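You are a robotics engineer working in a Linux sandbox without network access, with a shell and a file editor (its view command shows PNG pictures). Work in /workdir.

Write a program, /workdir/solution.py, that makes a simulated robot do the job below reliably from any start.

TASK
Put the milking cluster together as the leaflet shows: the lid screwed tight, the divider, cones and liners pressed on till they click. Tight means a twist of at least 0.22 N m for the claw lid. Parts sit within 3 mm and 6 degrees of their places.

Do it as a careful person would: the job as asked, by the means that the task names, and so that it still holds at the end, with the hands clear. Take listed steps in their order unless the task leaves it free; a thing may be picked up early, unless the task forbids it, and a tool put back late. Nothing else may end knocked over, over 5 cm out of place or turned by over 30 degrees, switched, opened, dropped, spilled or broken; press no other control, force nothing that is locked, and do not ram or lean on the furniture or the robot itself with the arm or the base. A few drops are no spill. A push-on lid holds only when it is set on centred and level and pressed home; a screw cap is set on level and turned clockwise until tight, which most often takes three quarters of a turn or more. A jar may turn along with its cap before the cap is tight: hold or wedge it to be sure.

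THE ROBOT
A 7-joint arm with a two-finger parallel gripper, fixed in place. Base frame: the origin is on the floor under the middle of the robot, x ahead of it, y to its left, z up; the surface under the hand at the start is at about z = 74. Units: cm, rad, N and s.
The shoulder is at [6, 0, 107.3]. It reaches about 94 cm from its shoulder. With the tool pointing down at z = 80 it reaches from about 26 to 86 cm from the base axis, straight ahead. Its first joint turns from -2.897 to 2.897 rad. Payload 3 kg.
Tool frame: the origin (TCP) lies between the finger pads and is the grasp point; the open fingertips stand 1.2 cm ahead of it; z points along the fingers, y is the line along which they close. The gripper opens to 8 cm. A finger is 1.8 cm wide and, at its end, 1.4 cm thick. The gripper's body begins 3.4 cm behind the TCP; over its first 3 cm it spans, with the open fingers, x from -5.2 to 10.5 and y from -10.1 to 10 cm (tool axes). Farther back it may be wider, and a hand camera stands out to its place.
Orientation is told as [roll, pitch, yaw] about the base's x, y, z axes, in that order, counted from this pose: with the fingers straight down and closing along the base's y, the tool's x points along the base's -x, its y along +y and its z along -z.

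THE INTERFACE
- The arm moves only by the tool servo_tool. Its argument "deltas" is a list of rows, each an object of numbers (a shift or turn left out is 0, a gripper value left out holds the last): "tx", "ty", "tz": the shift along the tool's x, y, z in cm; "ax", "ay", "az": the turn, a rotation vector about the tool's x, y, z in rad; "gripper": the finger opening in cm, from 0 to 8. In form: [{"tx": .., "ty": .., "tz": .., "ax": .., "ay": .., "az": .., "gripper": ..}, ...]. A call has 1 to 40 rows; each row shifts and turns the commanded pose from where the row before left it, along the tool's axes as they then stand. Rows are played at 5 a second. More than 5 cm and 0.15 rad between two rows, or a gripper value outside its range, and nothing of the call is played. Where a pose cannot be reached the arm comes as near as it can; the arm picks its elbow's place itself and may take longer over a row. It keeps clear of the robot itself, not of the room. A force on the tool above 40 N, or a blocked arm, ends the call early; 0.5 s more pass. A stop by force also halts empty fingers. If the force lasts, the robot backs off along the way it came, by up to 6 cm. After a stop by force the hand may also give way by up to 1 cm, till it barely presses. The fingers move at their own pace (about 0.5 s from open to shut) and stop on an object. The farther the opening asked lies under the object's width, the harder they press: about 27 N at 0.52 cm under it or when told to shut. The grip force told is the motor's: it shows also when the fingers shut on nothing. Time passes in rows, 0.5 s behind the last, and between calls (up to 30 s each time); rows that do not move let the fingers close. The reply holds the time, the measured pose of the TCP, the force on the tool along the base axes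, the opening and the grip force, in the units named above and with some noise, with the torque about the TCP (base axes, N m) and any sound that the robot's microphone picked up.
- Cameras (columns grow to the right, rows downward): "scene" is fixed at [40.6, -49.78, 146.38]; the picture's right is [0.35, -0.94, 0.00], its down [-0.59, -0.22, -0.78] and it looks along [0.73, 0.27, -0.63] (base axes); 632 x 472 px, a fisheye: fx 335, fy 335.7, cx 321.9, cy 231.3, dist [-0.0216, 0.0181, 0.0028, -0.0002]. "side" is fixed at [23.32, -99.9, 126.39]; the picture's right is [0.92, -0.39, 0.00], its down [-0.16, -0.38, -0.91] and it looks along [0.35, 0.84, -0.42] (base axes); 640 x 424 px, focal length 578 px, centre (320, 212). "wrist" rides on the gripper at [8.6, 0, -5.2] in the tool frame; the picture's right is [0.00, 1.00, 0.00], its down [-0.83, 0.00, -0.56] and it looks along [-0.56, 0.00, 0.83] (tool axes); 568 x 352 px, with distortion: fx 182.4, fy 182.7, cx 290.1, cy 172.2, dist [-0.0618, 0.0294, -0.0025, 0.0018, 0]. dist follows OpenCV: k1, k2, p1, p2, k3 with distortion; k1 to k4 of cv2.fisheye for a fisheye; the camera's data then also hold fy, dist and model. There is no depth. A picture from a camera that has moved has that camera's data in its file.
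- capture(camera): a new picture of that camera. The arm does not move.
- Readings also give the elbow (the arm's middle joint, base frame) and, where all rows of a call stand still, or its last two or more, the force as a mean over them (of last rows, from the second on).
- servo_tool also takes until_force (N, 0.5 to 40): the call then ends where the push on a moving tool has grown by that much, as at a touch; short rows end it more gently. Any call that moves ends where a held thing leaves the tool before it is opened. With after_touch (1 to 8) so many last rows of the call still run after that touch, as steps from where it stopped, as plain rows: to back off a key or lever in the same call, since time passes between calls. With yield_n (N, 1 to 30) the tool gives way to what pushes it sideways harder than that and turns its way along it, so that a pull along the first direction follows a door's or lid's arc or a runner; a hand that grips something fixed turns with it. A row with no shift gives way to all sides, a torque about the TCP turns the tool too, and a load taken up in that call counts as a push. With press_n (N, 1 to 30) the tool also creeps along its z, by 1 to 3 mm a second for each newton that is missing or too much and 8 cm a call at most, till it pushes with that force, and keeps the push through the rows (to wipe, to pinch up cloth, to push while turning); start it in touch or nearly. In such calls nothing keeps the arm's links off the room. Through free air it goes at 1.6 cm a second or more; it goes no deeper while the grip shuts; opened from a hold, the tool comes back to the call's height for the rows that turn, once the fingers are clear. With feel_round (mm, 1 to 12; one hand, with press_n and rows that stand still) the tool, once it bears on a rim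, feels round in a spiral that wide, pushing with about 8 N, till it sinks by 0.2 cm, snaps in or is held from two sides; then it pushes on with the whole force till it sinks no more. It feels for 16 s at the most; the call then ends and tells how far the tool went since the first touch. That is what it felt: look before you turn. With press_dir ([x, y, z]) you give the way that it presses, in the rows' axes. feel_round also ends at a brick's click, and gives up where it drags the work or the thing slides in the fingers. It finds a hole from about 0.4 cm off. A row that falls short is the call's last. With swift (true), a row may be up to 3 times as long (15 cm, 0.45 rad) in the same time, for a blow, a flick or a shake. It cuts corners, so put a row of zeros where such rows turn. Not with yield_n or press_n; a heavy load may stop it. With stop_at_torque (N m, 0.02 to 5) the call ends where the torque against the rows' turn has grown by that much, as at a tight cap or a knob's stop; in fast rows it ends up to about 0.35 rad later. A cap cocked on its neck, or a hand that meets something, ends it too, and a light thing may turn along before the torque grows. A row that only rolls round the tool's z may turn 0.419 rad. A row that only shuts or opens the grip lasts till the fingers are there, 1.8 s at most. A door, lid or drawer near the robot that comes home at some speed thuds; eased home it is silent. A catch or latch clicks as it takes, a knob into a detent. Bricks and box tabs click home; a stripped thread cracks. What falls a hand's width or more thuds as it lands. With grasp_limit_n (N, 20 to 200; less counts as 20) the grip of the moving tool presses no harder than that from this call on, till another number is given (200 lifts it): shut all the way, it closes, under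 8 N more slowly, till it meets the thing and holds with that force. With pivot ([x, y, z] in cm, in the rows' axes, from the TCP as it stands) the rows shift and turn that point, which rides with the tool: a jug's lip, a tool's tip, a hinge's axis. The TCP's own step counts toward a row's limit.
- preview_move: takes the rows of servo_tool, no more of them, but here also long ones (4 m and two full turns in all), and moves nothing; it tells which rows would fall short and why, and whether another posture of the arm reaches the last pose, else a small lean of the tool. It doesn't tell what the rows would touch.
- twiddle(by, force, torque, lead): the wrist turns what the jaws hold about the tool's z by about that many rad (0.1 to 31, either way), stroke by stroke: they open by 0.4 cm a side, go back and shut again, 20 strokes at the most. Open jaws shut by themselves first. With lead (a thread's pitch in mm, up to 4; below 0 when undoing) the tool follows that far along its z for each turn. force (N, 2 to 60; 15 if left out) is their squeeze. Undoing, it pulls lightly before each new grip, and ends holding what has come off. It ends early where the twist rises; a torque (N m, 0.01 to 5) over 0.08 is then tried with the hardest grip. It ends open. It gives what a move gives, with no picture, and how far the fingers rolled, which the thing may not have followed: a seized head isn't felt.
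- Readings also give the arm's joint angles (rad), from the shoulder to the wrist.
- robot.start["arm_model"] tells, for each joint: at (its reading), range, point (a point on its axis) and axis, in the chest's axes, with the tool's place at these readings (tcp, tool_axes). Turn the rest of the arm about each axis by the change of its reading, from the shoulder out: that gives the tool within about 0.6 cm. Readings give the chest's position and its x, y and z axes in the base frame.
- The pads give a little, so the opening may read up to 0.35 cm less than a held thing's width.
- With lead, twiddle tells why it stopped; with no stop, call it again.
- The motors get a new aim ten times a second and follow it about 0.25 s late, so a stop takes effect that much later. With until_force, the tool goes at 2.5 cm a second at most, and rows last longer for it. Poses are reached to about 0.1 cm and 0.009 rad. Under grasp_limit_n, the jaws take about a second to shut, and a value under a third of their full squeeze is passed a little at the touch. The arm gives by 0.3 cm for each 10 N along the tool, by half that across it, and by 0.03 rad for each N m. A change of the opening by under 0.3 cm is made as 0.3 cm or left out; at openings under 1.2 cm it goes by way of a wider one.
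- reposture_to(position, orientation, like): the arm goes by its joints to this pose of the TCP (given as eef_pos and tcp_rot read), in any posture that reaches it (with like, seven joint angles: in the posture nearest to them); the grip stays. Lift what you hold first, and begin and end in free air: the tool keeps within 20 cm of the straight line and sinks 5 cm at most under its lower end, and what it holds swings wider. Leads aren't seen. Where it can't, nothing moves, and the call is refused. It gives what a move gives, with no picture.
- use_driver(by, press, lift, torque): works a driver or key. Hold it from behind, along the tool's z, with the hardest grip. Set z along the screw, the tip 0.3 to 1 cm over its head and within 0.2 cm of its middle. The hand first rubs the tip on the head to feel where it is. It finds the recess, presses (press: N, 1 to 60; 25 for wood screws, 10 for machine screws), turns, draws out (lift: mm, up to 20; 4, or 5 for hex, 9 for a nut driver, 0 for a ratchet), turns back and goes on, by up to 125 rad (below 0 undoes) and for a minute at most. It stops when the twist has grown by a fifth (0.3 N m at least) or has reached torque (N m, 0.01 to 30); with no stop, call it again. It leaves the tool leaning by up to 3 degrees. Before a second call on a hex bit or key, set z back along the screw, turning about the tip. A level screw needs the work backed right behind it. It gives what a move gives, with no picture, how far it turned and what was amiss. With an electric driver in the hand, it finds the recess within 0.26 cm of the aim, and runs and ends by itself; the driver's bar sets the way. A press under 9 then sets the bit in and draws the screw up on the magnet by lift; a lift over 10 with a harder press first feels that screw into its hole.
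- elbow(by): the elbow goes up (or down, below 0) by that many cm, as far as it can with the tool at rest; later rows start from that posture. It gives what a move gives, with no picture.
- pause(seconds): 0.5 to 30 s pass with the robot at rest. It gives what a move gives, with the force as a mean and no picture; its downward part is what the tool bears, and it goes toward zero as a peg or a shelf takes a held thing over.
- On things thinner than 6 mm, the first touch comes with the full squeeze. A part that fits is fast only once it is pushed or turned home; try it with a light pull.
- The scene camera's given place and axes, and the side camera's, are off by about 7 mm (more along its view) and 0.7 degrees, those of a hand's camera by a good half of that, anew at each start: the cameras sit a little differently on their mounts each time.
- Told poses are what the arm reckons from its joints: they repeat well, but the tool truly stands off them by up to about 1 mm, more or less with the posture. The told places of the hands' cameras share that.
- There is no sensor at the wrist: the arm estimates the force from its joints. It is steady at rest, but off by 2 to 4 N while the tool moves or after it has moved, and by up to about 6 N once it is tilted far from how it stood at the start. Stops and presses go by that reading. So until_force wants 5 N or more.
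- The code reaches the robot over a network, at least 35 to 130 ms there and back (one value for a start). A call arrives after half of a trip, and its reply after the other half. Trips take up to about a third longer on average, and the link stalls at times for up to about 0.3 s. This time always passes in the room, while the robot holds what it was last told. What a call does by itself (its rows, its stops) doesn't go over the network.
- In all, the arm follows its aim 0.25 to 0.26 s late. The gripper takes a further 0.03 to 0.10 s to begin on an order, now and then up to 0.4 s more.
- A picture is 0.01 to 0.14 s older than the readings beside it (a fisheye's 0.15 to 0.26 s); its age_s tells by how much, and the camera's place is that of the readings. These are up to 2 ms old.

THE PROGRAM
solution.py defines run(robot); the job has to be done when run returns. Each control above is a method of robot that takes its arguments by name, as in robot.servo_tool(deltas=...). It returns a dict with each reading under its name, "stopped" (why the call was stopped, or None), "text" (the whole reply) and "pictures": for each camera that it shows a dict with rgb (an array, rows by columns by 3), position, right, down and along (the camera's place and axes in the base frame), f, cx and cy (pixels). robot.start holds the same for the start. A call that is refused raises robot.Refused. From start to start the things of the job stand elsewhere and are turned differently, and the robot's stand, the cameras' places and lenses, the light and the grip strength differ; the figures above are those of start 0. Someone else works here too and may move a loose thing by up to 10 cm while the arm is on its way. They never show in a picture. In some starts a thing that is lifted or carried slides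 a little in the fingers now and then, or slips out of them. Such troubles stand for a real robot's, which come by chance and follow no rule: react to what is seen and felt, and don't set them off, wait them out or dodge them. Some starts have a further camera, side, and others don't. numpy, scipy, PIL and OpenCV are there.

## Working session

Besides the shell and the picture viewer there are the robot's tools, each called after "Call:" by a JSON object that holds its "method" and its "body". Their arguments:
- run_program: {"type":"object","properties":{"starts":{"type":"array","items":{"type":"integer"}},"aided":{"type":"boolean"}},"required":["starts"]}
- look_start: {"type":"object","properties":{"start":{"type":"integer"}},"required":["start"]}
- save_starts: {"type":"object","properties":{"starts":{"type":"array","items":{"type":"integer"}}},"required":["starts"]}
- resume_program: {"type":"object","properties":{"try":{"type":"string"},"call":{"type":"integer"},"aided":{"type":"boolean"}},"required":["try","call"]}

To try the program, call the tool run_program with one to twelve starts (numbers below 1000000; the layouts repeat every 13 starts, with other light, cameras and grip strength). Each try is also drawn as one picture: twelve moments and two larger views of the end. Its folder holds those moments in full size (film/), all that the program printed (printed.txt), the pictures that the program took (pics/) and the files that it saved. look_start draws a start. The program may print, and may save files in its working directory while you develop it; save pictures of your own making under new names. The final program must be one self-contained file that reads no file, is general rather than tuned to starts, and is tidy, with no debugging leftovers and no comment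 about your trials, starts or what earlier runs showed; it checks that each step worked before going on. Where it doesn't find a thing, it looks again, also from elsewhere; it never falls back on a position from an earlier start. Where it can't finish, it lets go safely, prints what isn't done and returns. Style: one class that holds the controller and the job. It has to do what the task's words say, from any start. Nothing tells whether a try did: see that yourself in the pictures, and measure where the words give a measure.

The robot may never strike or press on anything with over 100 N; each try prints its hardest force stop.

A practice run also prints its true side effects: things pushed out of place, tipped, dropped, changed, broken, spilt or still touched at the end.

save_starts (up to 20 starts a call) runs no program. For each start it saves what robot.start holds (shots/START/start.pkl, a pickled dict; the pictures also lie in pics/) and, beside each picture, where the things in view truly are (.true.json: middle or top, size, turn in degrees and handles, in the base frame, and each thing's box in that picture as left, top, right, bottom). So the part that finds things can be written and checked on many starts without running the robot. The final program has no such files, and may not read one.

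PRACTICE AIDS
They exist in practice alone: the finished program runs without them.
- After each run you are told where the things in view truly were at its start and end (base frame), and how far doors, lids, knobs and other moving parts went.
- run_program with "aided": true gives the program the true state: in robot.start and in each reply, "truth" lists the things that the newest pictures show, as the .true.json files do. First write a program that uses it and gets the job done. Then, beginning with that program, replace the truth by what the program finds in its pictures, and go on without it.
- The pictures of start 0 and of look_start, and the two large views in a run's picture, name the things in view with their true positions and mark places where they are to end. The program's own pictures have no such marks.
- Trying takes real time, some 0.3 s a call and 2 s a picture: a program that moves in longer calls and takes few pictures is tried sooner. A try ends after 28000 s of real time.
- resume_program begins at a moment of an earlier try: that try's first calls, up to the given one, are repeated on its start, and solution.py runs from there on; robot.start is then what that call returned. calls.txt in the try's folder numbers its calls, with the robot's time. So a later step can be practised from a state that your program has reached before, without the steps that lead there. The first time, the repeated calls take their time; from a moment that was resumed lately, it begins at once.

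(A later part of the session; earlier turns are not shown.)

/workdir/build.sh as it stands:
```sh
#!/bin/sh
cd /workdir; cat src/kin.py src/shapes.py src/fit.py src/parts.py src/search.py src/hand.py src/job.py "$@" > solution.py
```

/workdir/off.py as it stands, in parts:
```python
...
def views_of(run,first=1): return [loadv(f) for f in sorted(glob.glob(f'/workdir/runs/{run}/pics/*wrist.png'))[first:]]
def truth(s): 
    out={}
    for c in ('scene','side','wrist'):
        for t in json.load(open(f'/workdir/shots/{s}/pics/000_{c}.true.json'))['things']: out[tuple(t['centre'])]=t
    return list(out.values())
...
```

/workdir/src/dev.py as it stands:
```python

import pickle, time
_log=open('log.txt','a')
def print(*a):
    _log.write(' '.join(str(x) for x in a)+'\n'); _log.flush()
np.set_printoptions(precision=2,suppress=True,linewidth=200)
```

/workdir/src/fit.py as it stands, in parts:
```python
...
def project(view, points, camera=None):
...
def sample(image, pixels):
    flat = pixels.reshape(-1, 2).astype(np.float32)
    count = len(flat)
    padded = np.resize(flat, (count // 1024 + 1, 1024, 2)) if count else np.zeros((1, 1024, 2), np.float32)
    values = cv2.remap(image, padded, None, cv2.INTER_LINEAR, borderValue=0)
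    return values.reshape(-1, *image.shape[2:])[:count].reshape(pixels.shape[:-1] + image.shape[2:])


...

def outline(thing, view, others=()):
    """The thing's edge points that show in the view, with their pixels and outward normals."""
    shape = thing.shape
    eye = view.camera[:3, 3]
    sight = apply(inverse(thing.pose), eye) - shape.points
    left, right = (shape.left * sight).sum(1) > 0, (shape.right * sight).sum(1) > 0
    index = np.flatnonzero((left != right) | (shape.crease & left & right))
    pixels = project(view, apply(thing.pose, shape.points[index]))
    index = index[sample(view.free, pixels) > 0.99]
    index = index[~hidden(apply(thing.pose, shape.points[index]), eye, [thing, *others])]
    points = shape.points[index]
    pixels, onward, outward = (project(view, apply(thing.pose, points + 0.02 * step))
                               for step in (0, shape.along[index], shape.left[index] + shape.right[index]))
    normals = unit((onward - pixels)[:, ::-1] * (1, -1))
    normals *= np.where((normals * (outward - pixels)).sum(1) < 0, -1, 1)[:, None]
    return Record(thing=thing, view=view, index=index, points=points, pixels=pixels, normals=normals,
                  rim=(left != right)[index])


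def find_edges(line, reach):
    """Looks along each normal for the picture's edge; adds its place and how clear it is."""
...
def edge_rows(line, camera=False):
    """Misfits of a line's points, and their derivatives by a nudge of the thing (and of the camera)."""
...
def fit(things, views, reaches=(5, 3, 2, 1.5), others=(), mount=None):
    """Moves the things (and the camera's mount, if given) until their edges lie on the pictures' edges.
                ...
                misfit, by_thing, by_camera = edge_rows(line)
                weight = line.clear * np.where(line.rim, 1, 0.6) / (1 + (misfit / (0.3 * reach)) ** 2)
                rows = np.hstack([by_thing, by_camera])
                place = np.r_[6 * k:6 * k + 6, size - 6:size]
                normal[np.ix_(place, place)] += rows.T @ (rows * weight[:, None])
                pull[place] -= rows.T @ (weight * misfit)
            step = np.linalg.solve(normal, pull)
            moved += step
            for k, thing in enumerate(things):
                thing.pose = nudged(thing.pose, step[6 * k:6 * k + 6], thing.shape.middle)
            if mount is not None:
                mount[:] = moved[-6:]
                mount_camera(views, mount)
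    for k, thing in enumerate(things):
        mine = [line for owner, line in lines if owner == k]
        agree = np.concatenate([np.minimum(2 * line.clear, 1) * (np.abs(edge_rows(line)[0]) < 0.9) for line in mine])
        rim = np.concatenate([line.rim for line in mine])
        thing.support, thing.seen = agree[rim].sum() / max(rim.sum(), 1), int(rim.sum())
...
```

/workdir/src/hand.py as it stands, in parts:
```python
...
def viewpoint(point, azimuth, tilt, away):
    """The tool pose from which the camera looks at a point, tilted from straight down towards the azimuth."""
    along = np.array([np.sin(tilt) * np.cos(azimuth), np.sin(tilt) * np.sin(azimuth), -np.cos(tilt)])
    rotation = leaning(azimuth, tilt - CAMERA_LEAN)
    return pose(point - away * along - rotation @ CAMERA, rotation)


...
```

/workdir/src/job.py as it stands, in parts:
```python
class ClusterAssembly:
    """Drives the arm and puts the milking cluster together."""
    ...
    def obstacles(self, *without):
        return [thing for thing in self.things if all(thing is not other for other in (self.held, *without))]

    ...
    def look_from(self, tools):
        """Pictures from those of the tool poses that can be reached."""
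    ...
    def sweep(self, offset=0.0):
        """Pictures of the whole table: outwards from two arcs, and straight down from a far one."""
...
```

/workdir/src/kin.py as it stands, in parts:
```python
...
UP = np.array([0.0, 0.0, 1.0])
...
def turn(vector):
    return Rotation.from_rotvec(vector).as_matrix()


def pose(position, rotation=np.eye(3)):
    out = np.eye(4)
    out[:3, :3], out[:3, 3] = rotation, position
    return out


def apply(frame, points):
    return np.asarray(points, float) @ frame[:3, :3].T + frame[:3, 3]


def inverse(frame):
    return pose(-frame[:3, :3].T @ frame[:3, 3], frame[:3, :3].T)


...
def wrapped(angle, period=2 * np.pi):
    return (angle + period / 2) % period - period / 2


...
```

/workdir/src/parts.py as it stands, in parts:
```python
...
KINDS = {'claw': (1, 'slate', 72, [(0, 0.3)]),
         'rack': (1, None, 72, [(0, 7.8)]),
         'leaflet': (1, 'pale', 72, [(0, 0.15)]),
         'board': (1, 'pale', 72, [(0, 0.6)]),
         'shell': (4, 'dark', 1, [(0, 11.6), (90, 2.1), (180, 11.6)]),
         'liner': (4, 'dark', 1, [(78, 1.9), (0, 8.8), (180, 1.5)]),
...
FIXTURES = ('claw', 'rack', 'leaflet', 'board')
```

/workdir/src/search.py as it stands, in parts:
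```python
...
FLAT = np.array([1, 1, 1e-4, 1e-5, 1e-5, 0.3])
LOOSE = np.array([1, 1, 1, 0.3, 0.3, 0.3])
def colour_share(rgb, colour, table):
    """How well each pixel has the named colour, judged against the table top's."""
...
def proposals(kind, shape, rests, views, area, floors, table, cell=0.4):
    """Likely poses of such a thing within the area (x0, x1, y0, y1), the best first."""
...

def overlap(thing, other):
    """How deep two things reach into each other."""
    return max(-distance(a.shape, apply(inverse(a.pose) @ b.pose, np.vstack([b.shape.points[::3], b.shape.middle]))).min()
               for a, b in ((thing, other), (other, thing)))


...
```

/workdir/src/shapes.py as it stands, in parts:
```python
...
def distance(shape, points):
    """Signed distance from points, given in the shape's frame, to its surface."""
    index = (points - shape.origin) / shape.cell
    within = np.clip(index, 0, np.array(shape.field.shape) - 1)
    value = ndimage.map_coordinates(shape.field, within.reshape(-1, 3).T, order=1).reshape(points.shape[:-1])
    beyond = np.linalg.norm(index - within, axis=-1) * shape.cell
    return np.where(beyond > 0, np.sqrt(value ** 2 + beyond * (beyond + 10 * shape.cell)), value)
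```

View /workdir/v/a.png

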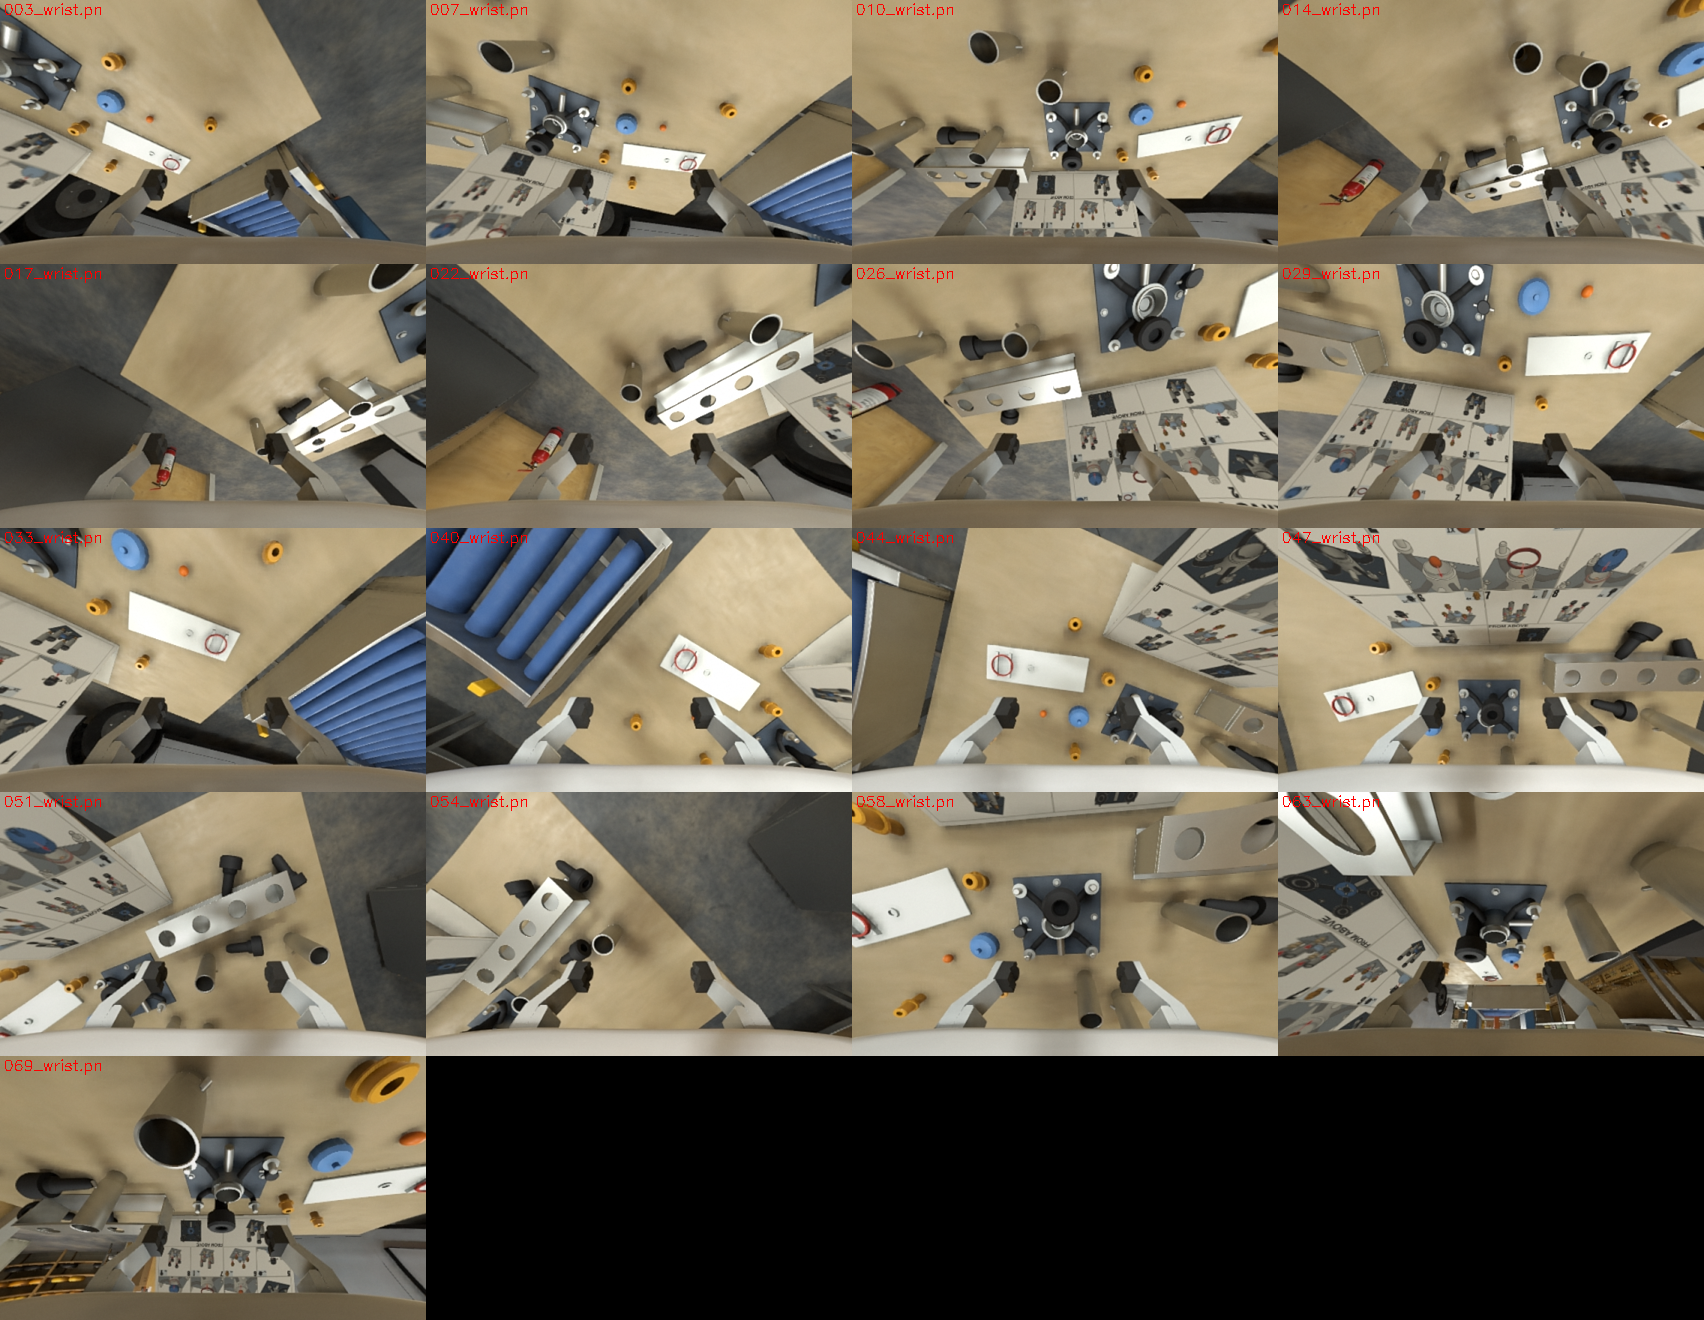

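```bash
cd /workdir && python - <<'EOF'
s=open('src/search.py').read()
a=s.index('def overlap')
s=s[:a]+'''def middle(thing):
    return apply(thing.pose, UP * thing.shape.middle[2])


def tilt_of(frame):
    return np.degrees(np.arccos(np.clip(frame[2, 2], -1, 1)))


def yaw_of(frame):
    return np.arctan2(frame[1, 0] - frame[0, 1], frame[0, 0] + frame[1, 1])


def clash(thing, other):
    """Whether two things claim the same space."""
    apart = np.linalg.norm(middle(thing) - middle(other))
    if apart > thing.shape.reach + other.shape.reach:
        return False
    return (thing.kind == other.kind and apart < 1.8) or any(
        distance(a.shape, apply(inverse(a.pose) @ b.pose, np.vstack([b.shape.points[::3], b.shape.middle]))).min() < -0.8
        for a, b in ((thing, other), (other, thing)))


def belief(lines, table):
    """How well fitted outlines lie on edges and enclose the right colour, from 0 to 1."""
    agree = np.concatenate([(np.minimum(2 * line.clear, 1) * (np.abs(edge_rows(line)[0]) < 0.9))[line.rim]
                            for line in lines])
    kind, share = lines[0].thing.kind, agree.sum() / (len(agree) + 4)
    if not len(agree) or kind in (*FIXTURES, 'shell'):
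        return share
    depth = 0.6 if kind == 'seal' else 2
    inside = np.concatenate([sample(line.view.rgb, line.pixels - depth * line.normals)[line.rim & ~line.nipple]
                             for line in lines])
    return np.sqrt(share * colour_share(inside, KINDS[kind][1], table).sum() / (len(inside) + 1))


def turn_to_nipples(thing, views, others):
    """Turns a thing about its axis to where its nipples show best; gives how clearly they show there."""
    start, marks = thing.pose, []
    poses = [start @ pose(0, turn(UP * angle)) for angle in np.arange(0, NIPPLES[thing.kind], 0.07)]
    for thing.pose in poses:
        lines = [find_edges(outline(thing, view, others, thing.shape.piece > 0), 2) for view in views]
        marks.append(sum((line.clear * np.exp(-(line.shift / 1.3) ** 2) - 0.25)[line.rim].sum() for line in lines))
    thing.pose = poses[np.argmax(marks)]
    return max(marks)
'''
open('src/search.py','w').write(s)
s=open('src/fit.py').read()
s=s.replace('def outline(thing, view, others=()):','def outline(thing, view, others=(), only=True):')
s=s.replace('np.flatnonzero((left != right) | (shape.crease & left & right))','np.flatnonzero(((left != right) | (shape.crease & left & right)) & only)')
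s=s.replace('''return Record(thing=thing, view=view, index=index, points=points, pixels=pixels, normals=normals,
                  rim=(left != right)[index])''','''return Record(thing=thing, view=view, points=points, pixels=pixels, normals=normals,
                  rim=(left != right)[index], nipple=shape.piece[index] > 0)''')
a=s.index("    for k, thing in enumerate(things):\n        mine")
s=s[:a]+"    return [line for _, line in lines]\n"
open('src/fit.py','w').write(s)
s=open('src/parts.py').read()
s+='''NIPPLES = {'shell': 2 * np.pi, 'divider': np.pi / 2}
SHELVES = np.array([0, 0.45, 0.8, 1.6])
'''
open('src/parts.py','w').write(s)
EOF
cat > src/job2.py <<'EOF'

    def showing(self, point, views, most=6):
        """The nearest of the views that have the point in sight."""
        views = [view for view in views if sample(view.free, project(view, point[None]))[0] > 0.5]
        return sorted(views, key=lambda view: np.linalg.norm(view.camera[:3, 3] - point))[:most]

    def refine(self, thing, views, reaches=(6, 4, 3, 2, 1.5)):
        """Fits a thing's pose to the views, and notes how well it agrees with them."""
        others = self.obstacles(thing)
        thing.slack = FLAT if thing.kind in FIXTURES else ROUND if thing.kind == 'ball' else LOOSE
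        lines = fit([thing], views, reaches, others)
        shelf = self.table + SHELVES[np.abs(self.table + SHELVES - thing.pose[2, 3]).argmin()]
        if thing.slack is not FLAT and tilt_of(thing.pose) < 3.5 and abs(thing.pose[2, 3] - shelf) < 0.3:
            thing.pose, thing.slack = pose((*middle(thing)[:2], shelf), turn(UP * yaw_of(thing.pose))), FLAT
            lines = fit([thing], views, reaches[-2:], others)
        thing.belief = belief(lines, self.table_colour)
        return thing.belief

    def find_nipples(self, thing, views):
        if thing.kind in NIPPLES:
            thing.nipples = turn_to_nipples(thing, views, self.obstacles(thing))
            self.refine(thing, views, (2, 1.5))

    def find(self, kind, views, area, toppled=False):
        """Adds the missing things of a kind that the views show within the area."""
        wanted, _, _, rests = KINDS[kind]
        wanted -= sum(thing.kind == kind for thing in self.things)
        floors = self.table + np.array([0] if kind in (*FIXTURES, 'shell') else [0, 0.8, 1.6][:2 + (kind == 'seal')])
        tried = []
        for score, where in proposals(kind, self.shapes[kind], rests if toppled or kind == 'liner' else rests[:1],
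                                      views, area, floors, self.table_colour) if wanted else ():
            thing = Record(kind=kind, shape=self.shapes[kind], pose=where, seat=None, nipples=0, score=score)
            near = self.showing(middle(thing), views, 10 if kind in FIXTURES else 6)
            if near and not any(clash(thing, other) for other in self.things + [t for t in tried if t.belief > 0.7]):
                self.refine(thing, near)
                tried.append(thing)
            if len(tried) > 2 * wanted + 2:
                break
        self.tried = tried
        for thing in sorted(tried, key=lambda thing: -thing.belief - 0.3 * thing.score):
            if wanted and thing.belief > 0.4 and not any(clash(thing, other) for other in self.things):
                self.things.append(thing)
                self.find_nipples(thing, self.showing(middle(thing), views))
                wanted -= 1

    def learn_table_colour(self, views):
        grid = np.stack(np.meshgrid(np.arange(42, 90, 2), np.arange(-45, 45, 2), self.table), -1).reshape(-1, 3)
        pixels = [project(view, grid) for view in views]
        self.table_colour = np.median(np.vstack([sample(view.rgb, at)[sample(view.free, at) > 0.99]
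                                                 for view, at in zip(views, pixels)]), 0)
EOF
sed -i 's/^LOOSE = .*/&\nROUND = np.array([1, 1, 1, 1e-5, 1e-5, 1e-5])/' src/search.py
cat > dv.py <<'EOF'
exec(open('/workdir/off.py').read())
exec(open('/workdir/src/hand.py').read()); exec(''.join(open(f).read() for f in sorted(glob.glob('/workdir/src/job*.py'))))
def newjob(s=3): return ClusterAssembly(Record(start=pickle.load(open(f'/workdir/shots/{s}/start.pkl','rb'))))
def save(j,f): pickle.dump(([{k:v for k,v in vars(t).items() if k!='shape'} for t in j.things],j.mount,j.table_colour,j.table),open(f,'wb'))
def load(j,f):
    T,j.mount,j.table_colour,j.table=pickle.load(open(f,'rb')); j.things=[Record(shape=j.shapes[t['kind']],**t) for t in T]; return j
def vs_truth(t,TR):
    c=apply(t.pose,t.shape.middle if t.kind=='shell' else UP*t.shape.middle[2]); Q=[q for q in TR if t.kind==q['name'].split()[-1]]
    if not Q: return '(%.1f %.1f %.0f)'%(*c[:2],np.degrees(yaw_of(t.pose)))
    q=min(Q,key=lambda q:np.linalg.norm(c-q['centre'])); o='e%.1f t%.0f/%d'%(np.linalg.norm(c-q['centre']),tilt_of(t.pose),q['tilt'])
    if t.kind in NIPPLES: o+=' y%.0f n%.0f'%(np.degrees(wrapped(yaw_of(t.pose)-np.radians(q['yaw']-90),NIPPLES[t.kind])),t.nipples)
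    return o
EOF
cat > d1.py <<'EOF'
exec(open('dv.py').read())
j=newjob()
for s in map(int,sys.argv[1:]):
    V=views_of(f'004_start{s}' if s<12 else '021_start12'); j.things=[]; j.mount=np.zeros(6); j.learn_table_colour(V); TR=truth(s); t0=time.time(); out=[]
    for kind in KINDS:
        j.find(kind,V,(30,108,-76,76)); got=[t for t in j.things if t.kind==kind]
        rej=[t for t in j.tried if not any(clash(t,o) for o in j.things)]
        out.append('%s %s%s'%(kind,' | '.join('%.1f/%.2f %s'%(t.score,t.belief,vs_truth(t,TR)) for t in got),' R%.1f/%.2f'%max(((t.score,t.belief) for t in rej),key=lambda a:a[1]) if rej else ''))
        if kind=='claw': fit(j.things,V,(6,4,3,2,1.5),mount=j.mount)
    fit(j.things,V,(3,2,1.5),mount=j.mount); print('==',s,'t%.0f'%(time.time()-t0),'; '.join(out[:4])+'\n  '+'\n  '.join([out[4],out[5],out[7],'; '.join([out[6]]+out[8:])])); save(j,f'v/world{s}.pkl')
EOF
(OMP_NUM_THREADS=1 python d1.py 0 1 2 3 4 5 > v/o1.txt 2>&1 & OMP_NUM_THREADS=1 python d1.py 6 7 8 9 10 11 12 > v/o2.txt 2>&1; wait); cat v/o1.txt v/o2.txt
```

```text
== 0 t23 claw 0.9/0.49 (67.0 -8.0 -0) R0.4/0.21; rack 0.7/0.76 (78.1 -37.6 -0) R0.5/0.45; leaflet 0.6/0.81 (95.6 -8.1 0) R0.7/0.55; board 1.7/0.73 (77.6 25.6 -1) R0.8/0.31
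  shell 0.9/0.75 e0.8 t0/0 y91 n14 | 1.0/0.78 e0.1 t0/0 y-1 n11 | 0.9/0.80 e0.2 t0/0 y-2 n42 | 1.0/0.81 e0.0 t0/0 y-2 n14 R0.8/0.30
  liner 1.3/0.95 e0.1 t77/77 | 1.4/0.90 e0.1 t77/77 | 1.2/0.87 e0.1 t0/0 | 0.7/0.89 e0.0 t79/79 R0.7/0.60
  cone 1.1/0.92 e0.1 t0/0 | 1.2/0.89 e0.1 t0/0 | 0.9/0.77 e0.1 t0/0 | 0.8/0.76 e0.1 t0/0 R0.4/0.36
  lid 1.5/0.84 e0.1 t0/0 R0.6/0.47; seal 1.5/0.97 e0.1 t0/0 R0.7/0.00; ball 1.6/0.98 e0.1 t0/0 R0.6/0.60; divider 1.1/0.83 e0.1 t0/0 y-2 n117 R0.9/0.74
== 1 t23 claw 0.9/0.59 (67.1 -7.8 0) R0.6/0.28; rack 0.6/0.72 (78.8 -36.9 -1) R0.4/0.46; leaflet 0.6/0.54 (83.9 -41.6 -1) R0.6/0.45; board 1.7/0.72 (78.0 21.1 -0) R0.8/0.65
  shell 1.0/0.82 e0.2 t0/0 y-2 n42 | 1.0/0.76 e0.2 t0/0 y-3 n26 | 0.9/0.73 e0.1 t0/0 y4 n15 | 1.0/0.61 e1.1 t0/0 y-171 n7 R0.6/0.34
  liner 1.5/0.96 e0.1 t77/77 | 1.1/0.95 e0.1 t77/77 | 1.1/0.96 e0.1 t77/77 | 1.1/0.93 e0.2 t81/81 R0.7/0.46
  cone 1.2/0.90 e0.1 t0/0 | 1.2/0.92 e0.1 t0/0 | 1.0/0.83 e0.1 t0/0 | 1.1/0.79 e0.2 t0/0 R0.4/0.35
  lid 1.2/0.87 e0.1 t0/0 R0.5/0.49; seal 1.6/0.95 e0.0 t0/0 R0.7/0.00; ball 1.6/0.98 e0.1 t0/0 R0.6/0.00; divider 0.9/0.79 e0.1 t0/0 y-2 n87 R0.8/0.52
== 2 t23 claw 0.7/0.49 (66.7 1.5 0) R0.3/0.19; rack 0.5/0.71 (75.4 -32.2 172) R0.4/0.47; leaflet 0.7/0.64 (95.9 0.6 -0) R0.7/0.51; board 1.7/0.76 (78.0 30.7 -0) R0.7/0.55
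  shell 1.0/0.65 e0.2 t0/0 y-1 n3 | 1.1/0.73 e0.1 t0/0 y-1 n14 | 1.1/0.74 e0.2 t0/0 y1 n42 | 0.7/0.51 e0.3 t0/0 y-31 n1 R0.5/0.39
  liner 1.3/0.94 e0.2 t77/77 | 1.4/0.88 e0.1 t77/77 | 1.3/0.90 e0.2 t77/77 | 0.7/0.70 e36.8 t85/77 R0.7/0.55
  cone 1.3/0.85 e0.2 t0/0 | 1.3/0.81 e0.1 t0/0 | 1.2/0.80 e0.2 t0/0 | 0.9/0.77 e0.2 t0/0 R0.4/0.00
  lid 1.3/0.85 e0.2 t4/5 R0.6/0.00; seal 1.5/0.94 e0.3 t0/0 R0.7/0.00; ball 1.4/0.94 e0.3 t0/0 R0.6/0.00; divider 0.9/0.65 e16.7 t12/0 y1 n9 R1.0/0.63
== 3 t24 claw 1.0/0.50 (67.3 1.9 0) R0.4/0.27; rack 0.6/0.72 (78.2 -27.5 0) R0.4/0.46; leaflet 0.6/0.69 (95.8 2.0 -0) R0.6/0.50; board 1.4/0.71 (77.6 30.4 -2) R0.7/0.71
  shell 1.0/0.65 e0.1 t0/0 y7 n16 | 1.0/0.67 e0.1 t0/0 y-3 n14 | 1.0/0.69 e0.2 t0/0 y-2 n23 | 0.9/0.69 e0.1 t0/0 y7 n13 R0.4/0.26
  liner 1.3/0.93 e0.2 t77/77 | 1.2/0.96 e0.2 t77/77 | 1.3/0.92 e0.2 t81/81 | 1.0/0.91 e0.2 t76/77 R0.7/0.66
  cone 1.1/0.83 e0.1 t0/0 | 1.1/0.83 e0.1 t0/0 | 0.9/0.79 e0.1 t0/0 | 1.0/0.74 e0.2 t0/0 R0.3/0.00
  lid 1.3/0.88 e0.2 t0/0 R0.6/0.00; seal 1.4/0.93 e0.1 t0/0 R0.8/0.00; ball 1.4/0.93 e0.1 t0/0 R0.5/0.64; divider 1.2/0.85 e0.1 t0/0 y-0 n132 R0.8/0.60
== 4 t23 claw 1.0/0.44 (66.8 6.7 0) R0.4/0.23; rack 0.7/0.76 (79.4 -22.1 0) R0.4/0.44; leaflet 0.7/0.73 (95.5 6.9 0) R0.7/0.49; board 1.5/0.71 (78.5 31.0 -0) R0.9/0.73
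  shell 1.0/0.79 e0.2 t0/0 y2 n15 | 1.1/0.74 e0.2 t0/0 y2 n32 | 1.0/0.78 e0.2 t0/0 y2 n12 | 1.1/0.72 e0.1 t0/0 y3 n25 R0.5/0.23
  liner 1.4/0.94 e0.2 t77/77 | 1.3/0.96 e0.3 t76/77 | 1.1/0.93 e0.2 t77/77 | 0.7/0.50 e79.2 t167/77 R0.7/0.47
  cone 1.2/0.85 e0.2 t0/0 | 1.1/0.79 e0.2 t0/0 | 1.0/0.84 e0.2 t0/0 | 1.1/0.76 e0.2 t0/0 R0.4/0.00
  lid 1.4/0.83 e0.1 t0/0 R0.5/0.00; seal 1.5/0.93 e0.2 t0/0 R0.8/0.00; ball 1.4/0.97 e0.1 t0/0 R0.5/0.52; divider 1.2/0.82 e0.2 t0/0 y-1 n104 R1.0/0.61
== 5 t23 claw 1.0/0.60 (67.1 -8.0 -0) R0.4/0.28; rack 0.6/0.71 (76.3 -43.2 -1) R0.5/0.32; leaflet 0.7/0.72 (95.6 -8.1 0) R0.7/0.61; board 1.5/0.68 (77.6 22.2 5) R0.7/0.86
  shell 1.0/0.72 e0.1 t0/0 y-2 n25 | 1.0/0.71 e0.0 t0/0 y-1 n32 | 1.0/0.66 e0.0 t0/0 y-1 n4 | 1.0/0.69 e0.0 t0/0 y1 n18 R0.6/0.25
  liner 1.4/0.94 e0.2 t77/77 | 1.2/0.95 e0.1 t77/77 | 1.1/0.93 e0.1 t75/75 | 0.8/0.61 e17.2 t85/75 R0.7/0.53
  cone 1.1/0.93 e0.1 t0/0 | 1.1/0.86 e0.1 t0/0 | 0.9/0.81 e0.1 t0/0 R1.1/0.37
  lid 1.3/0.91 e0.0 t0/0 R0.6/0.56; seal 1.6/0.97 e0.1 t0/0 R0.7/0.00; ball 1.6/0.97 e0.0 t0/0 R0.5/0.00; divider 1.2/0.76 e0.1 t0/0 y0 n103 R1.0/0.56
Traceback (most recent call last):
  File "/workdir/d1.py", line 9, in <module>
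    if kind=='claw': fit(j.things,V,(6,4,3,2,1.5),mount=j.mount)
                     ~~~^^^^^^^^^^^^^^^^^^^^^^^^^^^^^^^^^^^^^^^^
  File "<string>", line 139, in fit
ValueError: need at least one array to concatenate
```

```bash
cd /workdir && cat > e.py <<'EOF'
def run(robot):
    pickle.dump(robot.start['truth'],open('truth.pkl','wb'))
    j=ClusterAssembly(robot); j.sweep(); print(j.reply['time_s'])
    c=np.array([67,0,77.])
    j.look_from([viewpoint(c,a,t,30) for a,t in ((3.1,.3),(1.6,.8),(0,.8),(-1.5,.8))]); print(j.reply['time_s'])
EOF
./build.sh src/dev.py e.py
```

```text
(no output)
```

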